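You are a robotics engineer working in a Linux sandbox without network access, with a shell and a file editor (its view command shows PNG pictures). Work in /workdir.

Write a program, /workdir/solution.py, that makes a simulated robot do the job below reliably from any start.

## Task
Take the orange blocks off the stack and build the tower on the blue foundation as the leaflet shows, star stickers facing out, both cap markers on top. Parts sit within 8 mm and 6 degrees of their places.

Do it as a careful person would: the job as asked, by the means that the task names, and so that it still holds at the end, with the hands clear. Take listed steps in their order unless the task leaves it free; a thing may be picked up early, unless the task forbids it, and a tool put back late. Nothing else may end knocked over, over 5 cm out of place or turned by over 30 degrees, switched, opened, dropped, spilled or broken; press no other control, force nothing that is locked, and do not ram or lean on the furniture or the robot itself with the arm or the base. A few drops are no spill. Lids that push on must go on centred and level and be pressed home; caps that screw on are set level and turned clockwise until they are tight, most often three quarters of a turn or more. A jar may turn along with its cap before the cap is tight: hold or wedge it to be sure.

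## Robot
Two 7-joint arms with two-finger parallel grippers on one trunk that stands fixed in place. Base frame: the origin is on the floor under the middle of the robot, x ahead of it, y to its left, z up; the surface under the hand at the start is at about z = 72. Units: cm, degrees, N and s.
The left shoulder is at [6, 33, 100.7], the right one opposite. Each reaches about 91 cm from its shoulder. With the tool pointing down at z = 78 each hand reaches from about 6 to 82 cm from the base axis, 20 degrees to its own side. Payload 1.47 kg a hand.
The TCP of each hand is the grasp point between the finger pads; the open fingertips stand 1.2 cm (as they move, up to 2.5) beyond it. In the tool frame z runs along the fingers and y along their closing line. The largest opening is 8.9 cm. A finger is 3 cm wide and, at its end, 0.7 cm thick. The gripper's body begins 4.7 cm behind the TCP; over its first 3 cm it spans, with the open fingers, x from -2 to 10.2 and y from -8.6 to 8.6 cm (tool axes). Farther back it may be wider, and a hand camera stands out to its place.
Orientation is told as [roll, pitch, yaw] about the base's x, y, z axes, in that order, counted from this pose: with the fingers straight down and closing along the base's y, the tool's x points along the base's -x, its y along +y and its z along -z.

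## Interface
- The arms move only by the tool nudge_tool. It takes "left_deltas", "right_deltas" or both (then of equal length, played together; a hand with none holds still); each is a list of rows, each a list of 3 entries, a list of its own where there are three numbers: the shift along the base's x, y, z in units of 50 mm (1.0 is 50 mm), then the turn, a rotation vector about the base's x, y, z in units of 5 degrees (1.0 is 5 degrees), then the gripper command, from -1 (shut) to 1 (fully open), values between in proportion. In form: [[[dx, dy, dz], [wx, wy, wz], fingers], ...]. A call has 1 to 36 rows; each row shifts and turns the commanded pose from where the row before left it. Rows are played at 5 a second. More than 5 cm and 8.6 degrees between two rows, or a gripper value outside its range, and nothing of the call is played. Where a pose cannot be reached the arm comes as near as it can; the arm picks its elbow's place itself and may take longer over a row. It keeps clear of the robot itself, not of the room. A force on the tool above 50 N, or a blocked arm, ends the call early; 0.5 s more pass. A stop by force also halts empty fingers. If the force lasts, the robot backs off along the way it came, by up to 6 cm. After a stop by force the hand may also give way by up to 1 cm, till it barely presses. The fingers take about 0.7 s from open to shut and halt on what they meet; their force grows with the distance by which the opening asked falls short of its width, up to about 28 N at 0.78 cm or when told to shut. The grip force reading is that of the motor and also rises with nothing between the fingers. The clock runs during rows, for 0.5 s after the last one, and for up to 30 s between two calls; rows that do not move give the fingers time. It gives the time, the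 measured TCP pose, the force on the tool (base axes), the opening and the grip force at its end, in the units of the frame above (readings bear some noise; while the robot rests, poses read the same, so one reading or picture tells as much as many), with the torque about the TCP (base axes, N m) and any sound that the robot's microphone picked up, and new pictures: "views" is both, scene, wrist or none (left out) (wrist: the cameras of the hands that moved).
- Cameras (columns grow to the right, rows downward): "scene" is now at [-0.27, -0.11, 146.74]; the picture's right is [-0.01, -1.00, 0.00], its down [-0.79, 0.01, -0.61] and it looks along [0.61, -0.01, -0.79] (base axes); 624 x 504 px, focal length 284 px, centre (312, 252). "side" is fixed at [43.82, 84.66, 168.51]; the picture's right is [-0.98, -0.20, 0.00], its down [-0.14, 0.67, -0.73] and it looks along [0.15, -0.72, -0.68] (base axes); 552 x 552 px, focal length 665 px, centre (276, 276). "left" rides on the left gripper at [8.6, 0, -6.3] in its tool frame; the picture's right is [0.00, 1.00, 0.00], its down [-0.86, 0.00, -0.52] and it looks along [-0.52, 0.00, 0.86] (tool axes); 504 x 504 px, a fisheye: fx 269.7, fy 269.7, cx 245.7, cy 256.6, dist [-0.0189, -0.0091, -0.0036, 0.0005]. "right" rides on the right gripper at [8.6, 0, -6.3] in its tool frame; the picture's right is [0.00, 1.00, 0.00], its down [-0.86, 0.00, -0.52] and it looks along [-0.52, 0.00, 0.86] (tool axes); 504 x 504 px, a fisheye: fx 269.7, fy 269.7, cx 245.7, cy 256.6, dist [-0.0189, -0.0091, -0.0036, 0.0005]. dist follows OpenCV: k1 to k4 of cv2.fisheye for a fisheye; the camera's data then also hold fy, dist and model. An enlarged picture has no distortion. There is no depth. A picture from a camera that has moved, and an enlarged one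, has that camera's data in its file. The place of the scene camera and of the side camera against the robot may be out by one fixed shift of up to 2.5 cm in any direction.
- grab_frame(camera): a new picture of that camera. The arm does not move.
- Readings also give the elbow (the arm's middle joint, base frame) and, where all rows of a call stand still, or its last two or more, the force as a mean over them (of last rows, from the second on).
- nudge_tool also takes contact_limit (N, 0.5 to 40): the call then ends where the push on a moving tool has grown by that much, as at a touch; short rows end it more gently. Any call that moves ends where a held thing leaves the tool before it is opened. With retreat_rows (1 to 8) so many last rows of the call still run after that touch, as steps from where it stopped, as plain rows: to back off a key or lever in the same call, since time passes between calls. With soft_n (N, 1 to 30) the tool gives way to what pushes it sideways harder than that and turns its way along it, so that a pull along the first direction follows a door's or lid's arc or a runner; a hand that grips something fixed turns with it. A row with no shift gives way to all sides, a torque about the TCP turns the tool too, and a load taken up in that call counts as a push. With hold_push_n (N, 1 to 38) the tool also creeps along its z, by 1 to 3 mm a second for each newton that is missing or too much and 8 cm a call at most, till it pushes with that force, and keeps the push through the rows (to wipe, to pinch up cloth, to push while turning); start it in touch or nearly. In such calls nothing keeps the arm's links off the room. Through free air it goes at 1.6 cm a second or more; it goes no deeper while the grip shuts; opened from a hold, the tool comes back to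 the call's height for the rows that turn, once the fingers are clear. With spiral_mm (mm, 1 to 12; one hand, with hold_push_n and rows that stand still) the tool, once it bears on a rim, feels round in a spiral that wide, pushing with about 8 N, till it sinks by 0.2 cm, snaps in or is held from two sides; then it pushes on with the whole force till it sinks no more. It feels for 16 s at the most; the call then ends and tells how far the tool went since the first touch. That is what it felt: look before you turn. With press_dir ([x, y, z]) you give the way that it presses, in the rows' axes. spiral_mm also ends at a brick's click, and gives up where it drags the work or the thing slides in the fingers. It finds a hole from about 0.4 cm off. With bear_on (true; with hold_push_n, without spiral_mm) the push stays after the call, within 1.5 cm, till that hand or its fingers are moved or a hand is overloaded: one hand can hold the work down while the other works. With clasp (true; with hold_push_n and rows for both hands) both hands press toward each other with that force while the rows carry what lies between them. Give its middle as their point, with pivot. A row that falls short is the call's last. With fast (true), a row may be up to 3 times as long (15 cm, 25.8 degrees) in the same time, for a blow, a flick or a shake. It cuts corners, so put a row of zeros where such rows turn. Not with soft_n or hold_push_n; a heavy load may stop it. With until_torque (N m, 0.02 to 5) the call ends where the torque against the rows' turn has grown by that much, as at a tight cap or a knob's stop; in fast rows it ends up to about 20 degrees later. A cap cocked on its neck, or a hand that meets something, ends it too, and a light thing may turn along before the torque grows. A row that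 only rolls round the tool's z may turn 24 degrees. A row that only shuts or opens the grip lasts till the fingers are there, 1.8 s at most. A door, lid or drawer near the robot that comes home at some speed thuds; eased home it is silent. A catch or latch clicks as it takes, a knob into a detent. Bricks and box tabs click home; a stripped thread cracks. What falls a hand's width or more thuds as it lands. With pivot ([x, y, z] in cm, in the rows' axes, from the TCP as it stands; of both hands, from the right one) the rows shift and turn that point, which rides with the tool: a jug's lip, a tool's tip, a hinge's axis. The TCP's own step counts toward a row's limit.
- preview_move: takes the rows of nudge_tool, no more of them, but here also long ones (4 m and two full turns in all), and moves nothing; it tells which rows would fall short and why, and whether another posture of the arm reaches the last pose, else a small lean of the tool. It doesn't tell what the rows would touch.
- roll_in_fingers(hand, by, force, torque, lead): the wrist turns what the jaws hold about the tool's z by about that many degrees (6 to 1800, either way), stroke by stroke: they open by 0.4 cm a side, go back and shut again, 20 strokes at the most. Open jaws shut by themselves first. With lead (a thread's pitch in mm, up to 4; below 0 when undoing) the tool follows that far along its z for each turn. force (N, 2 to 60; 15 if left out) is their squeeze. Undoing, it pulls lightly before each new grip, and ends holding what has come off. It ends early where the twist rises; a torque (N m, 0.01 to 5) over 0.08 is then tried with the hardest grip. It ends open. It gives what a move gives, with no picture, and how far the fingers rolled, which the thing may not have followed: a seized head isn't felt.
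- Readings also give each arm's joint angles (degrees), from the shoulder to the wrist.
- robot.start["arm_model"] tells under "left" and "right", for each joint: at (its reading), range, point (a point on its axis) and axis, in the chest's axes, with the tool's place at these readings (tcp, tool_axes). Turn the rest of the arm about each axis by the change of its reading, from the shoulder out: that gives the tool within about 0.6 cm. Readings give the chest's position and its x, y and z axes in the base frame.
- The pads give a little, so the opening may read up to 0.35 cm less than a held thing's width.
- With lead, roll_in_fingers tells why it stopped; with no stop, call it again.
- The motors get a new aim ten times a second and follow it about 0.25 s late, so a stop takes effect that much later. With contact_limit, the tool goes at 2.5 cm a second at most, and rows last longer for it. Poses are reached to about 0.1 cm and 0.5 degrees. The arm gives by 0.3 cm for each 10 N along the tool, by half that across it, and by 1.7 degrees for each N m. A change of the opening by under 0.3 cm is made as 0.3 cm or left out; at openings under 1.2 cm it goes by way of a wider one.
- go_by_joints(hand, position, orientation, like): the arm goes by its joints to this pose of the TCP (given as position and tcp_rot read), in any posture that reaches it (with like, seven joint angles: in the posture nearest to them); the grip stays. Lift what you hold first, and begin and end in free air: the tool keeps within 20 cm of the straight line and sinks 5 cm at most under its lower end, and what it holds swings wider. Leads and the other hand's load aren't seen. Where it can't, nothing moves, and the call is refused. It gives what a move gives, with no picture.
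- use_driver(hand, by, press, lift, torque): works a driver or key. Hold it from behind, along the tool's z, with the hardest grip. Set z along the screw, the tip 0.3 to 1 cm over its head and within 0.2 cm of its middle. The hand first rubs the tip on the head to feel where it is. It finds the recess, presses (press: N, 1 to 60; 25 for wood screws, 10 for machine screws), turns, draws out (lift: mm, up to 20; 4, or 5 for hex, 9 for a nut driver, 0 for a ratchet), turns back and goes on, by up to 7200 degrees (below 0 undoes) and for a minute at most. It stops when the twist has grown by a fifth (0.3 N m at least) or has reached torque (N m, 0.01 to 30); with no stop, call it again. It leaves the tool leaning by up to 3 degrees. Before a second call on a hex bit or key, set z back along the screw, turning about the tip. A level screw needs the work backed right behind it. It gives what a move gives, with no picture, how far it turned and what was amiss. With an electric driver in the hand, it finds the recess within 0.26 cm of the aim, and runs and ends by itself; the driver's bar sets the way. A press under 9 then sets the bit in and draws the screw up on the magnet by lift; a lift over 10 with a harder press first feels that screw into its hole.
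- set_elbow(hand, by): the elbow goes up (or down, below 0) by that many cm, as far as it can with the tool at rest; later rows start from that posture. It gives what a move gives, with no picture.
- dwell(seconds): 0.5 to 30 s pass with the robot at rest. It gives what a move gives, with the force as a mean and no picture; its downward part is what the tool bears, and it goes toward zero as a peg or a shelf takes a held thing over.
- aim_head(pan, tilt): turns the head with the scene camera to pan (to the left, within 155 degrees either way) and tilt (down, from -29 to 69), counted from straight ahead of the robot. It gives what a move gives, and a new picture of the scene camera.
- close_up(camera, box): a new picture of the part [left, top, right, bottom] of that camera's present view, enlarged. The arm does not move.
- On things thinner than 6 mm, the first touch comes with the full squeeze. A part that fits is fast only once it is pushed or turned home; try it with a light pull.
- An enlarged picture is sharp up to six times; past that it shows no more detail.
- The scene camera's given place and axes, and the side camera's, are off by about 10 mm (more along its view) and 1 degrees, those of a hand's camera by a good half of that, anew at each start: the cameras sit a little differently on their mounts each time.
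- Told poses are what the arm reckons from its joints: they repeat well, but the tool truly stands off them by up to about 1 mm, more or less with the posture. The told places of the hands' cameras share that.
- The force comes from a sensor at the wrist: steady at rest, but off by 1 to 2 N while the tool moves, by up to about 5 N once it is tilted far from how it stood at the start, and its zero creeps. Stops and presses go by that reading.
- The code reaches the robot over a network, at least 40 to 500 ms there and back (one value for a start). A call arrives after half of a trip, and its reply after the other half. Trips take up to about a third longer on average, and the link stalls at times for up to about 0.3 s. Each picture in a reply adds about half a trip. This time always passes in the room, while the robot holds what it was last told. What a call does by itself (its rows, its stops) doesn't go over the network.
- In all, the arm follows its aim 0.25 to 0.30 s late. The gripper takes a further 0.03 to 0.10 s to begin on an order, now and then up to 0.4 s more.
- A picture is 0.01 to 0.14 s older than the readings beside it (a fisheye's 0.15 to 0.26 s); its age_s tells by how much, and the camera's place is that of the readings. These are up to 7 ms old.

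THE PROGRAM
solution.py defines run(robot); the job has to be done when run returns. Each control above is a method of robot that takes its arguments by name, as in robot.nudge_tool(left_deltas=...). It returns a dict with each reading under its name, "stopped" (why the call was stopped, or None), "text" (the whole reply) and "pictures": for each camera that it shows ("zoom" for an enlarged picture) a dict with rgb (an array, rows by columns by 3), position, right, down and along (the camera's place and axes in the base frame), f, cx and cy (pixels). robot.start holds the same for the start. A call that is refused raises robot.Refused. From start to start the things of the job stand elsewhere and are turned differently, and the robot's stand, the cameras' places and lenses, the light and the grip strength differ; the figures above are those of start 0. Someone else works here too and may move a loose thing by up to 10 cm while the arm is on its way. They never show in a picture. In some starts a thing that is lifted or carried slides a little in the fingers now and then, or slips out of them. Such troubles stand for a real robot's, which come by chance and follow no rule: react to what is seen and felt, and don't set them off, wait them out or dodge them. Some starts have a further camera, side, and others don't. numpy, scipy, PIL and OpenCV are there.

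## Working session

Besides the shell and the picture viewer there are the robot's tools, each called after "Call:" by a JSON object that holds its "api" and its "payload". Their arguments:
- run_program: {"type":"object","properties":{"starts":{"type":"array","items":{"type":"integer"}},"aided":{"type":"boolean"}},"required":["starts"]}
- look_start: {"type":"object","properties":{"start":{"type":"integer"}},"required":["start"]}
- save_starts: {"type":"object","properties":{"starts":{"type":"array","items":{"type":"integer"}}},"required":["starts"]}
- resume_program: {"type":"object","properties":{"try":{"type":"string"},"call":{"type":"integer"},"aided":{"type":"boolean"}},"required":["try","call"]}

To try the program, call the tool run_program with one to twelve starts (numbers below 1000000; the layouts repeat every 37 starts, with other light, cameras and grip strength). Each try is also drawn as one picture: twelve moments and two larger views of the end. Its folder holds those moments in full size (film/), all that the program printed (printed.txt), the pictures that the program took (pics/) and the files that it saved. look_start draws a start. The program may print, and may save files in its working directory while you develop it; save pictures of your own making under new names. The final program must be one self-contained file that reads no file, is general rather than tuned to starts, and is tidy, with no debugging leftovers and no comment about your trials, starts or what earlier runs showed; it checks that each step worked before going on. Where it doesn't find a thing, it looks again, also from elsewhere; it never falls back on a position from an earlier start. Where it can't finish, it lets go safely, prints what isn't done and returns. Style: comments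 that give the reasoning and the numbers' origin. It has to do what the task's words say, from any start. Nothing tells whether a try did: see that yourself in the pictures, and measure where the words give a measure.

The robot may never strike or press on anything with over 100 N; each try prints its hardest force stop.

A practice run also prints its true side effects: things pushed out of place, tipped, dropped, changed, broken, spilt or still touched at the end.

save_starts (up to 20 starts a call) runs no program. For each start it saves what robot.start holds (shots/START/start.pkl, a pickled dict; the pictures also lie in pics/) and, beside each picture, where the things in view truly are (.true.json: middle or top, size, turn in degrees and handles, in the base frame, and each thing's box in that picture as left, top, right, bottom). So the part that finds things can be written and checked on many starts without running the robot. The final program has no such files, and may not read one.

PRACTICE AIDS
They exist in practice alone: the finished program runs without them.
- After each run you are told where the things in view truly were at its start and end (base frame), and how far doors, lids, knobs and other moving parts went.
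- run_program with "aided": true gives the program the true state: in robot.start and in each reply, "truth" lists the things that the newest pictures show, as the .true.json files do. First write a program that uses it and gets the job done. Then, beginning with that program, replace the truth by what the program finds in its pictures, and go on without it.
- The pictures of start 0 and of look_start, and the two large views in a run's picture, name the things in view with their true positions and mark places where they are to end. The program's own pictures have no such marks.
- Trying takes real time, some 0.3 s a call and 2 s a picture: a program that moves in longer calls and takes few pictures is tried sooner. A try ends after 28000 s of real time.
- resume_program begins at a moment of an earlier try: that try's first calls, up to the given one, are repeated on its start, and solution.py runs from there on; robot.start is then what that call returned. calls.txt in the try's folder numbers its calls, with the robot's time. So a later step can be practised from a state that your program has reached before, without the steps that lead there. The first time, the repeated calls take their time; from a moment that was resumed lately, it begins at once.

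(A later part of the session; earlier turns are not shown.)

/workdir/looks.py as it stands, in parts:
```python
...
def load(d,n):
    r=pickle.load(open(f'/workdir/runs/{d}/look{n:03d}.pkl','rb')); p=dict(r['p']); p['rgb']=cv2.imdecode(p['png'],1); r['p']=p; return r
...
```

```bash
cd /workdir; ls runs/030_start504/pics | grep png | tr '\n' ' '; echo; ls runs/030_start510/pics | grep png | tr '\n' ' '; echo; grep -n "" runs/030_start510/calls.txt | cut -d: -f2 | tail -100 | tr '\n' ';'; cat mont.py
```

```text
000_left.png 000_right.png 000_scene.png 000_side.png 004_left.png 007_left.png 009_left.png 012_left.png 014_left.png 018_right.png 021_right.png 023_right.png 026_right.png 028_right.png 034_left.png 035_right.png 044_left.png 045_right.png 050_left.png 051_right.png 056_left.png 057_right.png 065_left.png 066_right.png 071_left.png 072_right.png 077_left.png 078_right.png 086_left.png 087_right.png 092_left.png 093_right.png 097_left.png 098_right.png 106_left.png 107_right.png 112_left.png 113_right.png 117_left.png 120_left.png 122_left.png 124_left.png 126_left.png 130_right.png 132_right.png 134_right.png 136_right.png 139_right.png 144_left.png 145_right.png 152_left.png 153_right.png 158_left.png 159_right.png 163_left.png 164_right.png 171_left.png 172_right.png 177_left.png 178_right.png 182_left.png 184_left.png 187_left.png 189_left.png 191_left.png 194_right.png 196_right.png 198_right.png 201_right.png 203_right.png 208_left.png 209_right.png 215_left.png 216_right.png 221_left.png 222_right.png 226_left.png 227_right.png 234_left.png 235_right.png 239_left.png 240_right.png 245_left.png 247_left.png 249_left.png 251_left.png 253_left.png 256_right.png 258_right.png 260_right.png 263_right.png 265_right.png 268_right.png 269_left.png 276_right.png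 277_left.png 281_right.png 282_left.png 288_left.png 289_right.png 296_left.png 297_right.png 302_left.png 303_right.png 307_left.png 309_left.png 311_left.png 313_left.png 315_left.png 319_right.png 322_right.png 324_right.png 326_right.png 328_right.png 331_right.png 332_left.png 341_left.png 343_left.png 345_left.png 347_left.png 349_left.png 353_right.png 355_right.png 358_right.png 360_right.png 362_right.png 365_right.png 366_left.png 373_right.png 374_left.png 378_right.png 379_left.png 383_right.png 384_left.png 391_right.png 392_left.png 396_right.png 397_left.png 401_left.png 403_left.png 405_left.png 407_left.png 409_left.png 414_right.png 416_right.png 418_right.png 420_right.png 422_right.png 
000_left.png 000_right.png 000_scene.png 000_side.png 005_left.png 008_left.png 010_left.png 013_left.png 015_left.png 019_right.png 022_right.png 024_right.png 027_right.png 029_right.png 035_left.png 036_right.png 045_left.png 046_right.png 051_left.png 052_right.png 057_left.png 058_right.png 066_left.png 067_right.png 072_left.png 073_right.png 078_left.png 079_right.png 087_left.png 088_right.png 093_left.png 094_right.png 098_left.png 099_right.png 107_left.png 108_right.png 112_left.png 113_right.png 118_left.png 120_left.png 123_left.png 125_left.png 127_left.png 130_right.png 134_right.png 136_right.png 138_right.png 140_right.png 145_left.png 146_right.png 153_left.png 154_right.png 159_left.png 160_right.png 164_left.png 165_right.png 172_left.png 173_right.png 178_left.png 179_right.png 183_left.png 185_left.png 188_left.png 190_left.png 192_left.png 195_right.png 197_right.png 199_right.png 202_right.png 204_right.png 209_left.png 210_right.png 216_left.png 217_right.png 222_left.png 223_right.png 227_left.png 228_right.png 235_left.png 236_right.png 240_left.png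 241_right.png 246_left.png 248_left.png 250_left.png 252_left.png 254_left.png 257_right.png 260_right.png 263_right.png 265_right.png 267_right.png 270_right.png 271_left.png 278_right.png 279_left.png 283_right.png 284_left.png 289_left.png 290_right.png 297_left.png 298_right.png 303_left.png 304_right.png 308_left.png 310_left.png 312_left.png 314_left.png 316_left.png 320_right.png 323_right.png 325_right.png 327_right.png 329_right.png 332_right.png 333_left.png 342_left.png 344_left.png 346_left.png 348_left.png 350_left.png 354_right.png 357_right.png 360_right.png 362_right.png 364_right.png 367_right.png 368_left.png 375_right.png 376_left.png 380_right.png 381_left.png 385_right.png 386_left.png 393_right.png 394_left.png 398_right.png 399_left.png 403_left.png 405_left.png 407_left.png 409_left.png 411_left.png 416_right.png 418_right.png 420_right.png 422_right.png 424_right.png 
280 675.3 s grab_frame;281 680.5 s go_by_joints;282 680.8 s grab_frame;283 684.6 s go_by_joints;284 684.9 s grab_frame;285 687.0 s go_by_joints;286 687.3 s grab_frame;287 689.9 s go_by_joints;288 690.3 s grab_frame;289 704.4 s go_by_joints;290 708.3 s nudge_tool;291 708.6 s grab_frame;292 709.1 s grab_frame;293 715.0 s nudge_tool;294 716.6 s nudge_tool;295 718.3 s nudge_tool;296 720.2 s nudge_tool;297 723.5 s nudge_tool;298 725.9 s go_by_joints;299 727.2 s go_by_joints;300 727.5 s grab_frame;301 729.6 s go_by_joints;302 729.9 s grab_frame;303 733.8 s go_by_joints;304 734.1 s grab_frame;305 736.9 s go_by_joints;306 737.3 s grab_frame;307 739.9 s go_by_joints;308 740.2 s grab_frame;309 744.0 s go_by_joints;310 745.7 s nudge_tool;311 747.0 s go_by_joints;312 747.3 s grab_frame;313 750.4 s go_by_joints;314 753.2 s go_by_joints;315 753.6 s grab_frame;316 757.5 s go_by_joints;317 757.8 s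 grab_frame;318 760.8 s go_by_joints;319 761.1 s grab_frame;320 763.7 s go_by_joints;321 764.0 s grab_frame;322 788.5 s go_by_joints;323 791.6 s nudge_tool;324 792.0 s grab_frame;325 792.5 s grab_frame;326 798.6 s nudge_tool;327 800.3 s nudge_tool;328 802.1 s nudge_tool;329 803.4 s nudge_tool;330 810.1 s nudge_tool;331 810.5 s grab_frame;332 811.0 s grab_frame;333 816.0 s nudge_tool;334 817.4 s nudge_tool;335 819.9 s nudge_tool;336 820.3 s grab_frame;337 820.8 s grab_frame;338 823.9 s nudge_tool;339 826.6 s go_by_joints;340 830.1 s nudge_tool;341 830.4 s grab_frame;342 831.0 s grab_frame;343 837.3 s nudge_tool;344 838.7 s nudge_tool;345 840.6 s nudge_tool;346 841.8 s nudge_tool;347 847.7 s nudge_tool;348 848.0 s grab_frame;349 848.5 s grab_frame;350 853.6 s nudge_tool;351 855.2 s nudge_tool;352 857.3 s nudge_tool;353 857.7 s grab_frame;354 858.2 s grab_frame;355 861.3 s nudge_tool;356 866.5 s go_by_joints;357 867.6 s go_by_joints;358 867.9 s grab_frame;359 873.2 s go_by_joints;360 873.6 s grab_frame;361 877.4 s go_by_joints;362 877.7 s grab_frame;363 879.7 s go_by_joints;364 880.0 s grab_frame;365 882.6 s go_by_joints;366 882.9 s grab_frame;367 885.9 s go_by_joints;368 887.6 s nudge_tool;369 888.6 s go_by_joints;370 889.0 s grab_frame;371 894.2 s go_by_joints;372 894.6 s grab_frame;373 898.4 s go_by_joints;374 898.7 s grab_frame;375 900.9 s go_by_joints;376 901.3 s grab_frame;377 903.8 s go_by_joints;378 904.1 s grab_frame;379 915.1 s go_by_joints;import cv2,numpy as np,sys
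out,cols,sc=sys.argv[1],int(sys.argv[2]),float(sys.argv[3]); fs=sys.argv[4:]
ims=[cv2.imread(f) for f in fs]
H=max(i.shape[0] for i in ims); W=max(i.shape[1] for i in ims)
ims=[cv2.copyMakeBorder(i,0,H-i.shape[0],0,W-i.shape[1],0) for i in ims]
while len(ims)%cols: ims.append(np.zeros_like(ims[0]))
m=np.vstack([np.hstack(ims[i:i+cols]) for i in range(0,len(ims),cols)])
cv2.imwrite(out,cv2.resize(m,None,fx=sc,fy=sc,interpolation=cv2.INTER_AREA))
```

```bash
cd /workdir; A=runs/030_start504/pics; B=runs/030_start510/pics; python3 mont.py /tmp/capfail.png 3 0.85 $A/331_right.png $A/365_right.png $A/373_right.png $B/332_right.png $B/367_right.png $B/375_right.png; for f in $A/331_right $A/365_right $B/332_right $B/367_right; do python3 -c "
import json,sys; d=json.load(open('$f.json')); print(d.get('position'), d.get('along'))"; done
```

```text
[68.76, -37.2, 98.58] [-0.0202, 0.0053, -0.9998]
[40.41, -37.48, 95.25] [0.452, 0.2522, -0.8557]
[54.71, -22.34, 95.31] [-0.0779, -0.5126, -0.8551]
[51.13, -41.64, 95.34] [-0.5122, 0.0633, -0.8565]
```

View /tmp/capfail.png

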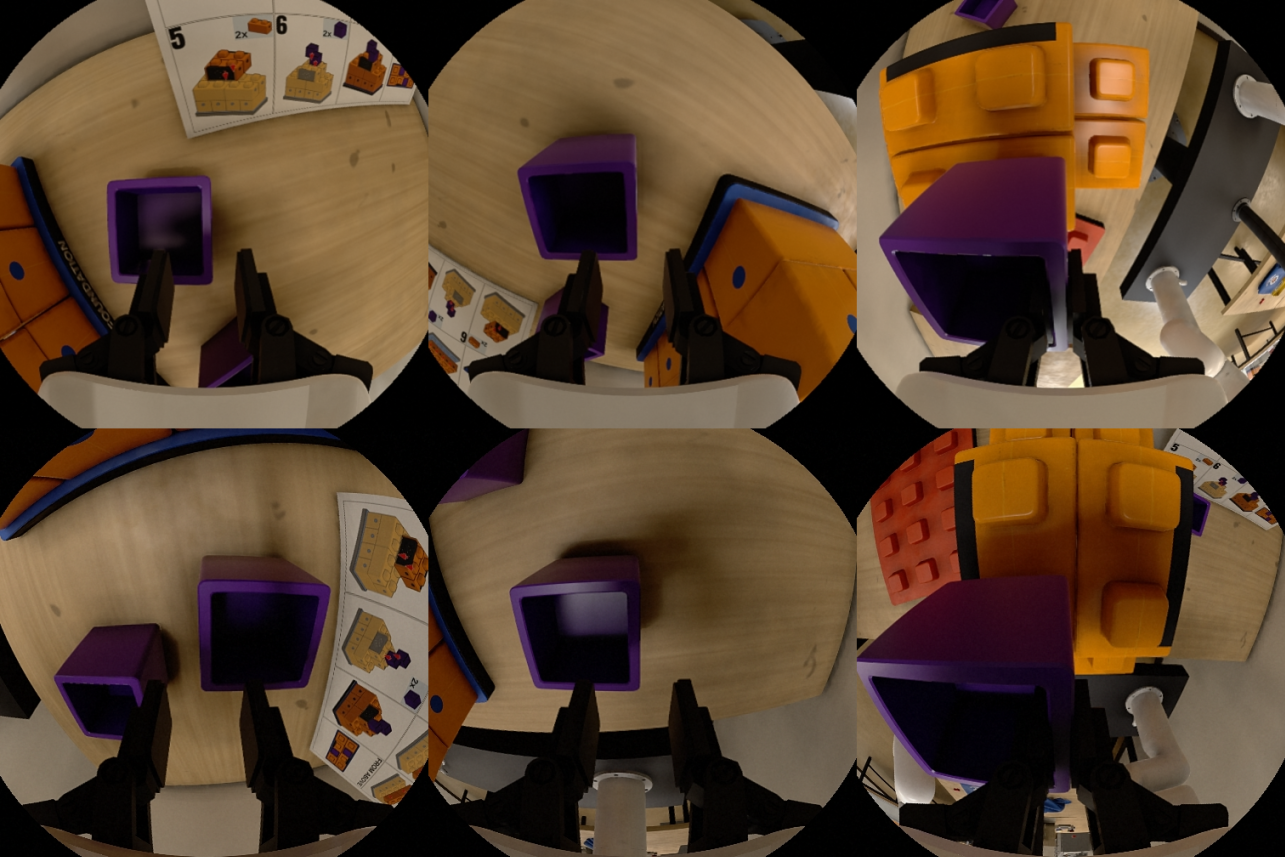

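```bash
cd /workdir; A=runs/030_start504/pics; B=runs/030_start510/pics; for f in $A/319_right $A/353_right $A/322_right $A/355_right $A/324_right $A/358_right $A/326_right $A/360_right $A/328_right $A/362_right $B/320_right $B/354_right $B/323_right $B/357_right $B/325_right $B/360_right $B/327_right $B/362_right $B/329_right $B/364_right; do python3 -c "
import json,sys; d=json.load(open('$f.json')); print('$f'[-25:], d.get('position'), d.get('along'))"; done; python3 mont.py /tmp/capfail.png 4 0.64 $A/319_right.png $A/353_right.png $A/322_right.png $A/355_right.png $B/320_right.png $B/354_right.png $B/323_right.png $B/357_right.png
```

```text
0_start504/pics/319_right [34.75, -42.56, 136.38] [0.1234, 0.2052, -0.971]
0_start504/pics/353_right [32.91, -50.33, 133.96] [0.058, 0.0377, -0.9977]
0_start504/pics/322_right [37.64, -51.54, 130.15] [0.2581, 0.45, -0.855]
0_start504/pics/355_right [52.91, -39.58, 134.2] [0.048, 0.1439, -0.9885]
0_start504/pics/324_right [47.42, -44.06, 133.92] [0.0676, 0.0021, -0.9977]
0_start504/pics/358_right [62.43, -32.58, 133.21] [-0.0918, 0.0544, -0.9943]
0_start504/pics/326_right [45.96, -14.37, 134.18] [0.1173, 0.1, -0.9881]
0_start504/pics/360_right [58.93, -4.85, 132.73] [-0.0959, -0.1691, -0.9809]
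0_start504/pics/328_right [45.91, 0.61, 130.17] [0.0037, -0.5146, -0.8574]
0_start504/pics/362_right [42.6, -18.0, 132.17] [-0.2764, 0.0013, -0.961]
0_start510/pics/320_right [34.8, -42.53, 136.37] [0.1194, 0.2054, -0.9713]
0_start510/pics/354_right [32.94, -50.29, 134.01] [0.0596, 0.0305, -0.9978]
0_start510/pics/323_right [37.68, -51.56, 130.17] [0.2601, 0.45, -0.8543]
0_start510/pics/357_right [52.83, -39.59, 134.2] [0.0535, 0.1394, -0.9888]
0_start510/pics/325_right [47.46, -44.05, 133.93] [0.065, 0.0019, -0.9979]
0_start510/pics/360_right [62.43, -32.62, 133.22] [-0.0901, 0.0536, -0.9945]
0_start510/pics/327_right [45.93, -14.3, 134.21] [0.1179, 0.0948, -0.9884]
0_start510/pics/362_right [58.98, -4.85, 132.7] [-0.0938, -0.1691, -0.9811]
0_start510/pics/329_right [45.94, 0.64, 130.16] [0.0009, -0.5215, -0.8533]
0_start510/pics/364_right [42.66, -18.12, 132.17] [-0.2813, 0.0022, -0.9596]
```

View /tmp/capfail.png

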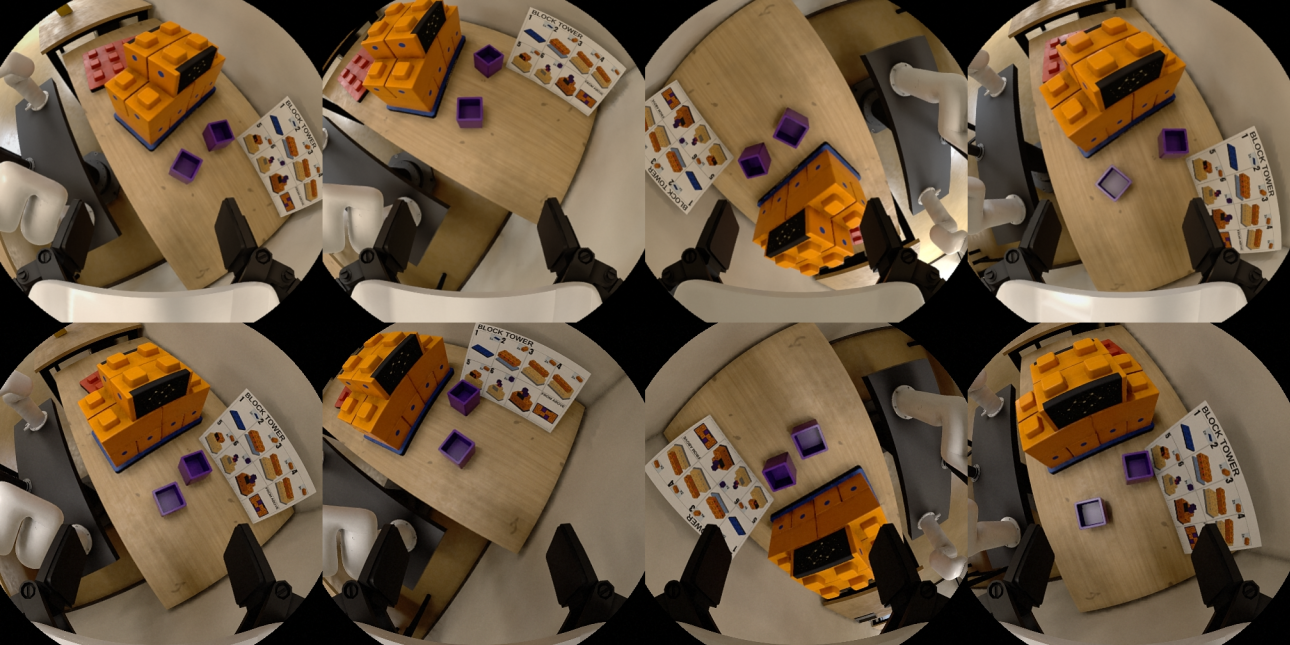

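```bash
cd /workdir; cat > /tmp/capmove.py <<'E'
import cv2, json, numpy as np
def caps(f):
    d=json.load(open(f+'.json')); im=cv2.imread(f+'.png'); hsv=cv2.cvtColor(im,cv2.COLOR_BGR2HSV)
    m=((hsv[...,0]>120)&(hsv[...,0]<160)&(hsv[...,1]>70)&(hsv[...,2]>15)).astype(np.uint8)
    m=cv2.morphologyEx(m,cv2.MORPH_CLOSE,np.ones((3,3)))
    n,l,st,c=cv2.connectedComponentsWithStats(m); out=[]
    K=np.array([[d['f'],0,d['cx']],[0,d.get('fy',d['f']),d['cy']],[0,0,1.]])
    for i in range(1,n):
        if st[i,4]<600: continue
        u=cv2.fisheye.undistortPoints(c[i].reshape(1,1,2),K,np.array(d['dist'],float)).ravel()
        r=np.array(d['right'])*u[0]+np.array(d['down'])*u[1]+np.array(d['along']); p=np.array(d['position'])
        out.append(tuple(np.round((p+r*(77.5-p[2])/r[2])[:2],1)))
    return sorted(out)
for run,fs in (('504',(319,322,324,353,355,358)),('510',(320,323,325,354,357,360))):
    for k in fs: print(run,k,[tuple(map(float,x)) for x in caps(f'runs/030_start{run}/pics/{k}_right')])
E
python3 /tmp/capmove.py; sed -n '/def jaws/,/^    def /p' solution.py
```

```text
504 319 [(51.0, -35.5), (69.3, -31.3)]
504 322 [(50.5, -36.7), (69.0, -33.1)]
504 324 [(51.8, -35.6), (69.8, -32.0)]
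504 353 [(50.9, -35.4), (74.4, -29.9)]
504 355 [(75.0, -29.5)]
504 358 [(75.0, -31.0)]
510 320 [(43.9, -35.7), (58.2, -29.9)]
510 323 [(44.3, -37.0), (58.6, -31.7)]
510 325 [(58.7, -29.9)]
510 354 [(44.2, -34.8), (63.3, -25.3)]
510 357 [(62.4, -26.1)]
510 360 [(42.8, -37.7), (63.6, -27.4)]
    def jaws(self, opening):
        self.opening = opening
        self.play([self.aim] * 2)    # the first row lasts till the fingers are there, the second lets them settle

    def set_down(self):
```

Call:
{"api": "run_program", "payload": {"starts": [512,513,514,515,516,517,518,519,520,521,522,523]}}

```text
start 512: the program ran to its end; ended at 813 s after 354 calls; force stops 0; side effects: none; picture: runs/031_start512/film.png
truly, at the start (base frame, cm): foundation plate middle [64.5, -6.9, 74.8], turned 178.0 degrees; practice block middle [44.7, 36.2, 91.5], turned -77.0 degrees; practice block middle [64.8, 40.7, 91.5], turned -77.0 degrees; practice block middle [42.4, 46.3, 91.5], turned -77.0 degrees; practice block middle [62.6, 50.8, 91.5], turned -77.0 degrees; practice block middle [44.7, 36.2, 81.3], turned -77.0 degrees; practice block middle [64.8, 40.7, 81.3], turned -77.0 degrees; practice block middle [42.4, 46.3, 81.3], turned -77.0 degrees; practice block middle [62.6, 50.8, 81.3], turned -77.0 degrees; starred practice block middle [46.9, 26.2, 81.3], turned -77.0 degrees; starred practice block middle [67.1, 30.7, 81.3], turned -77.0 degrees; cap marker middle [31.5, -14.6, 76.7], turned 37.0 degrees; cap marker middle [42.5, -40.9, 76.7], turned -93.0 degrees
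truly, at the end (base frame, cm): foundation plate middle [64.5, -6.9, 74.8], turned 178.0 degrees; practice block middle [70.0, -7.1, 81.3], turned 178.0 degrees; practice block middle [80.1, -7.5, 81.3], turned 178.0 degrees; practice block middle [59.4, -6.7, 81.3], turned 177.0 degrees; practice block middle [49.2, -6.3, 81.3], turned 178.0 degrees; practice block middle [75.0, -2.1, 91.5], turned -93.0 degrees; practice block middle [54.4, -1.1, 91.5], turned -92.0 degrees; practice block middle [74.6, -12.4, 91.5], turned -93.0 degrees; practice block middle [54.0, -11.5, 91.5], turned -93.0 degrees; starred practice block middle [64.1, -12.2, 101.7], turned -93.0 degrees; starred practice block middle [64.6, -1.8, 101.7], turned 87.0 degrees; cap marker middle [59.5, -1.6, 110.2], turned 87.0 degrees; cap marker middle [69.2, -12.3, 110.2], turned -3.0 degrees
The tower stands as the leaflet shows.

start 513: the program ran to its end; ended at 786 s after 380 calls; force stops 0; side effects: none; picture: runs/031_start513/film.png
truly, at the start (base frame, cm): foundation plate middle [59.6, -15.8, 74.8], turned 21.0 degrees; practice block middle [46.4, 25.9, 91.5], turned -78.0 degrees; practice block middle [66.6, 30.2, 91.5], turned -78.0 degrees; practice block middle [44.3, 35.9, 91.5], turned -78.0 degrees; practice block middle [64.5, 40.3, 91.5], turned -78.0 degrees; practice block middle [46.4, 25.9, 81.3], turned -78.0 degrees; practice block middle [66.6, 30.2, 81.3], turned -78.0 degrees; practice block middle [44.3, 35.9, 81.3], turned -78.0 degrees; practice block middle [64.5, 40.3, 81.3], turned -78.0 degrees; starred practice block middle [48.6, 15.8, 81.3], turned -78.0 degrees; starred practice block middle [68.8, 20.1, 81.3],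 turned -78.0 degrees; cap marker middle [45.5, -44.8, 76.7], turned 129.0 degrees; cap marker middle [63.7, -46.8, 76.7], turned 156.0 degrees
truly, at the end (base frame, cm): foundation plate middle [59.6, -15.8, 74.8], turned 21.0 degrees; practice block middle [74.0, -9.9, 81.3], turned -159.0 degrees; practice block middle [64.4, -13.8, 81.3], turned -159.0 degrees; practice block middle [54.8, -17.6, 81.3], turned -159.0 degrees; practice block middle [45.3, -21.4, 81.3], turned -158.0 degrees; practice block middle [71.1, -16.7, 91.5], turned -69.0 degrees; practice block middle [51.9, -24.3, 91.5], turned -69.0 degrees; practice block middle [67.3, -7.3, 91.5], turned -69.0 degrees; practice block middle [48.0, -14.7, 91.5], turned -68.0 degrees; starred practice block middle [61.4, -20.5, 101.7], turned -68.0 degrees; starred practice block middle [57.7, -10.9, 101.7], turned 111.0 degrees; cap marker middle [52.8, -12.9, 110.2], turned -158.0 degrees; cap marker middle [66.2, -18.8, 110.2], turned -159.0 degrees
Looking again, as a block slipped out of the left hand.
The tower stands as the leaflet shows.

start 514: the program ran to its end; ended at 857 s after 379 calls; force stops 0; side effects: none; picture: runs/031_start514/film.png
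truly, at the start (base frame, cm): foundation plate middle [66.9, -17.5, 74.8], turned -180.0 degrees; practice block middle [46.0, 19.7, 91.5], turned -81.0 degrees; practice block middle [66.4, 22.7, 91.5], turned -81.0 degrees; practice block middle [44.4, 29.9, 91.5], turned -81.0 degrees; practice block middle [64.9, 32.9, 91.5], turned -81.0 degrees; practice block middle [46.0, 19.7, 81.3], turned -81.0 degrees; practice block middle [66.4, 22.7, 81.3], turned -81.0 degrees; practice block middle [44.4, 29.9, 81.3], turned -81.0 degrees; practice block middle [64.9, 32.9, 81.3], turned -81.0 degrees; starred practice block middle [47.5, 9.5, 81.3], turned -81.0 degrees; starred practice block middle [67.9, 12.5, 81.3], turned -81.0 degrees; cap marker middle [36.8, -35.8, 76.7], turned 22.0 degrees; cap marker middle [59.2, -39.1, 76.7], turned 150.0 degrees
truly, at the end (base frame, cm): foundation plate middle [66.9, -17.5, 74.8], turned -180.0 degrees; practice block middle [82.3, -17.3, 81.3], turned 180.0 degrees; practice block middle [61.7, -17.3, 81.3], turned 180.0 degrees; practice block middle [72.1, -17.3, 81.3], turned 180.0 degrees; practice block middle [51.3, -17.4, 81.3], turned -180.0 degrees; practice block middle [76.9, -22.6, 91.5], turned -90.0 degrees; practice block middle [76.9, -12.1, 91.5], turned -90.0 degrees; practice block middle [56.3, -22.6, 91.5], turned -90.0 degrees; practice block middle [56.4, -12.2, 91.5], turned -90.0 degrees; starred practice block middle [66.5, -12.2, 101.7], turned 90.0 degrees; starred practice block middle [66.6, -22.5, 101.7], turned -90.0 degrees; cap marker middle [71.8, -22.5, 110.2], turned 91.0 degrees; cap marker middle [61.5, -12.3, 110.2], turned -180.0 degrees
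Looking again, as the grip on a cap failed.
The tower stands as the leaflet shows.

start 515: the program ran to its end; ended at 753 s after 347 calls; force stops 0; side effects: none; picture: runs/031_start515/film.png
truly, at the start (base frame, cm): foundation plate middle [48.7, -14.5, 74.8], turned -167.0 degrees; practice block middle [44.4, 22.3, 91.5], turned -81.0 degrees; practice block middle [64.7, 25.5, 91.5], turned -79.0 degrees; practice block middle [42.0, 32.4, 91.5], turned -80.0 degrees; practice block middle [62.4, 35.6, 91.5], turned -81.0 degrees; practice block middle [44.2, 22.0, 81.3], turned -80.0 degrees; practice block middle [64.6, 25.4, 81.3], turned -80.0 degrees; practice block middle [42.3, 32.4, 81.3], turned -80.0 degrees; practice block middle [62.6, 35.8, 81.3], turned -81.0 degrees; starred practice block middle [45.9, 11.9, 81.3], turned -80.0 degrees; starred practice block middle [66.3, 15.3, 81.3], turned -80.0 degrees; cap marker middle [58.5, -49.8, 76.7], turned -118.0 degrees; cap marker middle [63.7, -37.4, 76.7], turned 86.0 degrees
truly, at the end (base frame, cm): foundation plate middle [48.7, -14.5, 74.8], turned -167.0 degrees; practice block middle [63.8, -11.0, 81.3], turned -167.0 degrees; practice block middle [53.9, -13.4, 81.3], turned -167.0 degrees; practice block middle [43.7, -15.5, 81.3], turned -167.0 degrees; practice block middle [33.7, -17.9, 81.3], turned -167.0 degrees; practice block middle [59.8, -17.0, 91.5], turned -77.0 degrees; practice block middle [39.9, -21.8, 91.5], turned -78.0 degrees; practice block middle [37.6, -11.6, 91.5], turned -77.0 degrees; practice block middle [57.6, -7.1, 91.5], turned -77.0 degrees; starred practice block middle [49.9, -19.3, 101.7], turned -78.0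 degrees; starred practice block middle [47.4, -9.3, 101.7], turned 103.0 degrees; cap marker middle [42.4, -10.7, 110.2], turned -77.0 degrees; cap marker middle [54.7, -18.3, 110.2], turned 103.0 degrees
The tower stands as the leaflet shows.

start 516: the program ran to its end; ended at 810 s after 345 calls; force stops 0; side effects: none; picture: runs/031_start516/film.png
truly, at the start (base frame, cm): foundation plate middle [52.6, -3.7, 74.8], turned -23.0 degrees; practice block middle [50.8, 36.0, 91.5], turned -93.0 degrees; practice block middle [71.4, 35.0, 91.5], turned -93.0 degrees; practice block middle [51.3, 46.3, 91.5], turned -93.0 degrees; practice block middle [71.9, 45.4, 91.5], turned -93.0 degrees; practice block middle [50.8, 36.0, 81.3], turned -93.0 degrees; practice block middle [71.4, 35.0, 81.3], turned -93.0 degrees; practice block middle [51.3, 46.3, 81.3], turned -93.0 degrees; practice block middle [71.9, 45.4, 81.3], turned -93.0 degrees; starred practice block middle [50.3, 25.7, 81.3], turned -93.0 degrees; starred practice block middle [70.9, 24.7, 81.3], turned -93.0 degrees; cap marker middle [38.8, -35.8, 76.7], turned 132.0 degrees; cap marker middle [56.5, -30.3, 76.7], turned 142.0 degrees
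truly, at the end (base frame, cm): foundation plate middle [52.6, -3.7, 74.8], turned -23.0 degrees; practice block middle [38.5, 2.2, 81.3], turned 158.0 degrees; practice block middle [57.4, -5.6, 81.3], turned 158.0 degrees; practice block middle [47.9, -1.8, 81.3], turned 158.0 degrees; practice block middle [67.0, -9.6, 81.3], turned 158.0 degrees; practice block middle [45.1, 5.1, 91.5], turned -112.0 degrees; practice block middle [64.0, -2.7, 91.5], turned -112.0 degrees; practice block middle [41.1, -4.7, 91.5], turned -113.0 degrees; practice block middle [60.0, -12.5, 91.5], turned -112.0 degrees; starred practice block middle [54.5, 1.2, 101.7], turned 67.0 degrees; starred practice block middle [50.4, -8.6, 101.7], turned -112.0 degrees; cap marker middle [49.8, 3.1, 110.2], turned 158.0 degrees; cap marker middle [55.2, -10.3, 110.2], turned 158.0 degrees
The tower stands as the leaflet shows.

start 517: the program ran to its end; ended at 901 s after 384 calls; force stops 0; side effects: none; picture: runs/031_start517/film.png
truly, at the start (base frame, cm): foundation plate middle [64.9, -9.3, 74.8], turned -9.0 degrees; practice block middle [44.4, 30.1, 91.5], turned -81.0 degrees; practice block middle [64.8, 33.2, 91.5], turned -81.0 degrees; practice block middle [42.8, 40.3, 91.5], turned -81.0 degrees; practice block middle [63.2, 43.4, 91.5], turned -81.0 degrees; practice block middle [44.4, 30.1, 81.3], turned -81.0 degrees; practice block middle [64.8, 33.2, 81.3], turned -81.0 degrees; practice block middle [42.8, 40.3, 81.3], turned -81.0 degrees; practice block middle [63.2, 43.4, 81.3], turned -81.0 degrees; starred practice block middle [45.9, 19.9, 81.3], turned -81.0 degrees; starred practice block middle [66.3, 23.0, 81.3],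 turned -81.0 degrees; cap marker middle [44.3, -43.6, 76.7], turned 29.0 degrees; cap marker middle [63.7, -37.9, 76.7], turned 151.0 degrees
truly, at the end (base frame, cm): foundation plate middle [64.9, -9.3, 74.8], turned -9.0 degrees; practice block middle [80.0, -11.5, 81.3], turned 171.0 degrees; practice block middle [69.9, -10.0, 81.3], turned 171.0 degrees; practice block middle [59.8, -8.5, 81.3], turned 171.0 degrees; practice block middle [49.6, -7.1, 81.3], turned 172.0 degrees; practice block middle [75.5, -5.6, 91.5], turned -99.0 degrees; practice block middle [55.2, -2.6, 91.5], turned -99.0 degrees; practice block middle [74.1, -15.8, 91.5], turned -98.0 degrees; practice block middle [53.7, -12.8, 91.5], turned -98.0 degrees; starred practice block middle [65.2, -4.1, 101.7], turned 81.0 degrees; starred practice block middle [63.7, -14.5, 101.7], turned -98.0 degrees; cap marker middle [60.4, -3.4, 110.2], turned 81.0 degrees; cap marker middle [68.9, -15.0, 110.2], turned 171.0 degrees
Looking again, as a cap slipped out of the right hand.
The tower stands as the leaflet shows.

start 518: the program ran to its end; ended at 771 s after 365 calls; force stops 0; side effects: none; picture: runs/031_start518/film.png
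truly, at the start (base frame, cm): foundation plate middle [69.6, -9.6, 74.8], turned 11.0 degrees; practice block middle [55.4, 24.9, 91.5], turned -85.0 degrees; practice block middle [76.0, 26.7, 91.5], turned -85.0 degrees; practice block middle [54.6, 35.2, 91.5], turned -85.0 degrees; practice block middle [75.1, 37.0, 91.5], turned -85.0 degrees; practice block middle [55.4, 24.9, 81.3], turned -85.0 degrees; practice block middle [76.0, 26.7, 81.3], turned -85.0 degrees; practice block middle [54.6, 35.2, 81.3], turned -85.0 degrees; practice block middle [75.1, 37.0, 81.3], turned -85.0 degrees; starred practice block middle [56.3, 14.6, 81.3], turned -85.0 degrees; starred practice block middle [76.9, 16.4, 81.3], turned -85.0 degrees; cap marker middle [60.4, -49.8, 76.7], turned 119.0 degrees; cap marker middle [59.3, -34.5, 76.7], turned 44.0 degrees
truly, at the end (base frame, cm): foundation plate middle [69.6, -9.6, 74.8], turned 11.0 degrees; practice block middle [84.7, -6.6, 81.3], turned -170.0 degrees; practice block middle [64.7, -10.7, 81.3], turned -169.0 degrees; practice block middle [74.7, -8.7, 81.3], turned -169.0 degrees; practice block middle [54.6, -12.6, 81.3], turned -169.0 degrees; practice block middle [60.3, -16.5, 91.5], turned -79.0 degrees; practice block middle [78.5, -2.6, 91.5], turned -79.0 degrees; practice block middle [80.4, -12.7, 91.5], turned -79.0 degrees; practice block middle [58.4, -6.5, 91.5], turned -79.0 degrees; starred practice block middle [70.2, -14.8, 101.7], turned -79.0 degrees; starred practice block middle [68.4, -4.6, 101.7], turned 101.0 degrees; cap marker middle [75.2, -13.8, 110.2], turned -169.0 degrees; cap marker middle [63.3, -5.6, 110.2], turned 101.0 degrees
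The tower stands as the leaflet shows.

start 519: the program ran to its end; ended at 738 s after 349 calls; force stops 0; side effects: none; picture: runs/031_start519/film.png
truly, at the start (base frame, cm): foundation plate middle [71.3, -8.3, 74.8], turned -161.0 degrees; practice block middle [49.9, 33.4, 91.5], turned -78.0 degrees; practice block middle [70.1, 37.9, 91.5], turned -78.0 degrees; practice block middle [47.7, 43.5, 91.5], turned -78.0 degrees; practice block middle [67.9, 47.9, 91.5], turned -78.0 degrees; practice block middle [49.9, 33.4, 81.3], turned -78.0 degrees; practice block middle [70.1, 37.9, 81.3], turned -78.0 degrees; practice block middle [47.7, 43.5, 81.3], turned -78.0 degrees; practice block middle [67.9, 47.9, 81.3], turned -78.0 degrees; starred practice block middle [52.1, 23.4, 81.3], turned -78.0 degrees; starred practice block middle [72.3, 27.8, 81.3], turned -78.0 degrees; cap marker middle [61.0, -51.6, 76.7], turned -172.0 degrees; cap marker middle [52.4, -39.5, 76.7], turned -159.0 degrees
truly, at the end (base frame, cm): foundation plate middle [71.3, -8.3, 74.8], turned -161.0 degrees; practice block middle [85.8, -2.9, 81.3], turned -161.0 degrees; practice block middle [76.2, -6.4, 81.3], turned -161.0 degrees; practice block middle [66.4, -9.9, 81.3], turned -160.0 degrees; practice block middle [56.6, -13.4, 81.3], turned -160.0 degrees; practice block middle [63.1, -16.5, 91.5], turned -70.0 degrees; practice block middle [79.2, -0.1, 91.5], turned -70.0 degrees; practice block middle [59.8, -6.9, 91.5], turned -70.0 degrees; practice block middle [82.5, -9.7, 91.5], turned -71.0 degrees; starred practice block middle [69.5, -3.4, 101.7], turned 109.0 degrees; starred practice block middle [72.9, -13.2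, 101.7], turned -70.0 degrees; cap marker middle [77.6, -11.5, 110.2], turned -161.0 degrees; cap marker middle [64.6, -5.2, 110.2], turned -161.0 degrees
The tower stands as the leaflet shows.

start 520: the program ran to its end; ended at 759 s after 349 calls; force stops 0; side effects: none; picture: runs/031_start520/film.png
truly, at the start (base frame, cm): foundation plate middle [56.0, -22.1, 74.8], turned -11.0 degrees; practice block middle [44.0, 25.3, 91.5], turned -98.0 degrees; practice block middle [64.5, 22.5, 91.5], turned -98.0 degrees; practice block middle [45.4, 35.5, 91.5], turned -98.0 degrees; practice block middle [65.9, 32.8, 91.5], turned -98.0 degrees; practice block middle [44.0, 25.3, 81.3], turned -98.0 degrees; practice block middle [64.5, 22.5, 81.3], turned -98.0 degrees; practice block middle [45.4, 35.5, 81.3], turned -98.0 degrees; practice block middle [65.9, 32.8, 81.3], turned -98.0 degrees; starred practice block middle [42.6, 15.1, 81.3], turned -98.0 degrees; starred practice block middle [63.1, 12.3, 81.3], turned -98.0 degrees; cap marker middle [40.7, -53.8, 76.7], turned 11.0 degrees; cap marker middle [46.8, -65.4, 76.7], turned -79.0 degrees; stack plate middle [54.3, 23.9, 74.8], turned -98.0 degrees
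truly, at the end (base frame, cm): foundation plate middle [56.0, -22.1, 74.8], turned -11.0 degrees; practice block middle [71.1, -24.9, 81.3], turned 169.0 degrees; practice block middle [61.0, -23.2, 81.3], turned 169.0 degrees; practice block middle [50.8, -21.1, 81.3], turned 169.0 degrees; practice block middle [40.8, -19.2, 81.3], turned 169.0 degrees; practice block middle [66.7, -18.8, 91.5], turned -101.0 degrees; practice block middle [46.7, -14.9, 91.5], turned -101.0 degrees; practice block middle [64.9, -29.0, 91.5], turned -101.0 degrees; practice block middle [44.6, -25.3, 91.5], turned -101.0 degrees; starred practice block middle [56.7, -17.0, 101.7], turned 79.0 degrees; starred practice block middle [54.7, -27.0, 101.7], turned -101.0 degrees; cap marker middle [51.9, -16.0, 110.2], turned 79.0 degrees; cap marker middle [59.8, -28.1, 110.2], turned -11.0 degrees
The tower stands as the leaflet shows.

start 521: the program ran to its end; ended at 1080 s after 446 calls; force stops 0; side effects: none; picture: runs/031_start521/film.png
truly, at the start (base frame, cm): foundation plate middle [60.5, -8.0, 74.8], turned 160.0 degrees; practice block middle [50.3, 33.3, 91.5], turned -83.0 degrees; practice block middle [70.8, 35.7, 91.5], turned -83.0 degrees; practice block middle [49.0, 43.5, 91.5], turned -83.0 degrees; practice block middle [69.5, 46.0, 91.5], turned -83.0 degrees; practice block middle [50.3, 33.3, 81.3], turned -83.0 degrees; practice block middle [70.8, 35.7, 81.3], turned -83.0 degrees; practice block middle [49.0, 43.5, 81.3], turned -83.0 degrees; practice block middle [69.5, 46.0, 81.3], turned -83.0 degrees; starred practice block middle [51.5, 23.0, 81.3], turned -83.0 degrees; starred practice block middle [72.0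, 25.5, 81.3], turned -83.0 degrees; cap marker middle [34.0, -40.6, 76.7], turned 170.0 degrees; cap marker middle [50.6, -52.4, 76.7], turned -69.0 degrees
truly, at the end (base frame, cm): foundation plate middle [60.5, -8.0, 74.8], turned 160.0 degrees; practice block middle [55.6, -6.2, 81.3], turned 160.0 degrees; practice block middle [46.2, -2.5, 81.3], turned 160.0 degrees; practice block middle [65.4, -9.8, 81.3], turned 160.0 degrees; practice block middle [75.0, -13.2, 81.3], turned 160.0 degrees; practice block middle [71.9, -6.5, 91.5], turned -110.0 degrees; practice block middle [52.6, 0.5, 91.5], turned -110.0 degrees; practice block middle [68.4, -16.2, 91.5], turned -110.0 degrees; practice block middle [48.8, -9.2, 91.5], turned -110.0 degrees; starred practice block middle [62.0, -3.1, 101.7], turned 70.0 degrees; starred practice block middle [58.5, -12.9, 101.7], turned -110.0 degrees; cap marker middle [57.4, -1.3, 110.2], turned -110.0 degrees; cap marker middle [63.5, -14.6, 110.2], turned -20.0 degrees
Looking again, as a block slipped out of the left hand.
Looking again, as the grip on a block failed.
Looking again, as a block slipped out of the left hand.
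The tower stands as the leaflet shows.

start 522: the program ran to its end; ended at 802 s after 348 calls; force stops 0; side effects: none; picture: runs/031_start522/film.png
truly, at the start (base frame, cm): foundation plate middle [56.1, -22.3, 74.8], turned -162.0 degrees; practice block middle [54.9, 25.6, 91.5], turned -105.0 degrees; practice block middle [74.8, 20.1, 91.5], turned -105.0 degrees; practice block middle [57.6, 35.5, 91.5], turned -105.0 degrees; practice block middle [77.5, 30.1, 91.5], turned -105.0 degrees; practice block middle [54.9, 25.6, 81.3], turned -105.0 degrees; practice block middle [74.8, 20.1, 81.3], turned -105.0 degrees; practice block middle [57.6, 35.5, 81.3], turned -105.0 degrees; practice block middle [77.5, 30.1, 81.3], turned -105.0 degrees; starred practice block middle [52.2, 15.6, 81.3], turned -105.0 degrees; starred practice block middle [72.1, 10.2, 81.3], turned -105.0 degrees; cap marker middle [43.5, -49.3, 76.7], turned 111.0 degrees; cap marker middle [74.7, -49.0, 76.7], turned 173.0 degrees
truly, at the end (base frame, cm): foundation plate middle [56.1, -22.3, 74.8], turned -162.0 degrees; practice block middle [41.5, -27.2, 81.3], turned -162.0 degrees; practice block middle [70.8, -17.4, 81.3], turned -162.0 degrees; practice block middle [51.2, -23.9, 81.3], turned -162.0 degrees; practice block middle [60.9, -20.6, 81.3], turned -161.0 degrees; practice block middle [67.4, -23.9, 91.5], turned -72.0 degrees; practice block middle [47.8, -30.4, 91.5], turned -72.0 degrees; practice block middle [64.2, -14.3, 91.5], turned -72.0 degrees; practice block middle [44.6, -20.6, 91.5], turned -72.0 degrees; starred practice block middle [57.7, -27.1, 101.7], turned -72.0 degrees; starred practice block middle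 [54.5, -17.4, 101.7], turned 108.0 degrees; cap marker middle [49.6, -19.0, 110.2], turned 108.0 degrees; cap marker middle [62.3, -25.6, 110.2], turned -162.0 degrees
The tower stands as the leaflet shows.

start 523: the program ran to its end; ended at 778 s after 351 calls; force stops 0; side effects: none; picture: runs/031_start523/film.png
truly, at the start (base frame, cm): foundation plate middle [73.8, -11.6, 74.8], turned -170.0 degrees; practice block middle [50.1, 37.5, 91.5], turned -89.0 degrees; practice block middle [70.7, 37.7, 91.5], turned -89.0 degrees; practice block middle [50.0, 47.8, 91.5], turned -89.0 degrees; practice block middle [70.6, 48.0, 91.5], turned -89.0 degrees; practice block middle [50.1, 37.5, 81.3], turned -89.0 degrees; practice block middle [70.7, 37.7, 81.3], turned -89.0 degrees; practice block middle [50.0, 47.8, 81.3], turned -89.0 degrees; practice block middle [70.6, 48.0, 81.3], turned -89.0 degrees; starred practice block middle [50.2, 27.2, 81.3], turned -89.0 degrees; starred practice block middle [70.8, 27.4, 81.3], turned -89.0 degrees; cap marker middle [55.1, -40.2, 76.7], turned -89.0 degrees; cap marker middle [69.7, -49.1, 76.7], turned 92.0 degrees
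truly, at the end (base frame, cm): foundation plate middle [73.8, -11.6, 74.8], turned -170.0 degrees; practice block middle [88.8, -8.7, 81.3], turned -170.0 degrees; practice block middle [78.6, -10.6, 81.3], turned -170.0 degrees; practice block middle [58.5, -14.3, 81.3], turned -170.0 degrees; practice block middle [68.5, -12.4, 81.3], turned -170.0 degrees; practice block middle [84.4, -14.8, 91.5], turned -79.0 degrees; practice block middle [64.3, -18.5, 91.5], turned -80.0 degrees; practice block middle [82.7, -4.8, 91.5], turned -79.0 degrees; practice block middle [62.3, -8.5, 91.5], turned -79.0 degrees; starred practice block middle [72.6, -6.5, 101.7], turned 101.0 degrees; starred practice block middle [74.4, -16.9, 101.7], turned -79.0 degrees; cap marker middle [67.4, -7.5, 110.2], turned -80.0 degrees; cap marker middle [79.4, -15.7, 110.2], turned 100.0 degrees
The tower stands as the leaflet shows.
```

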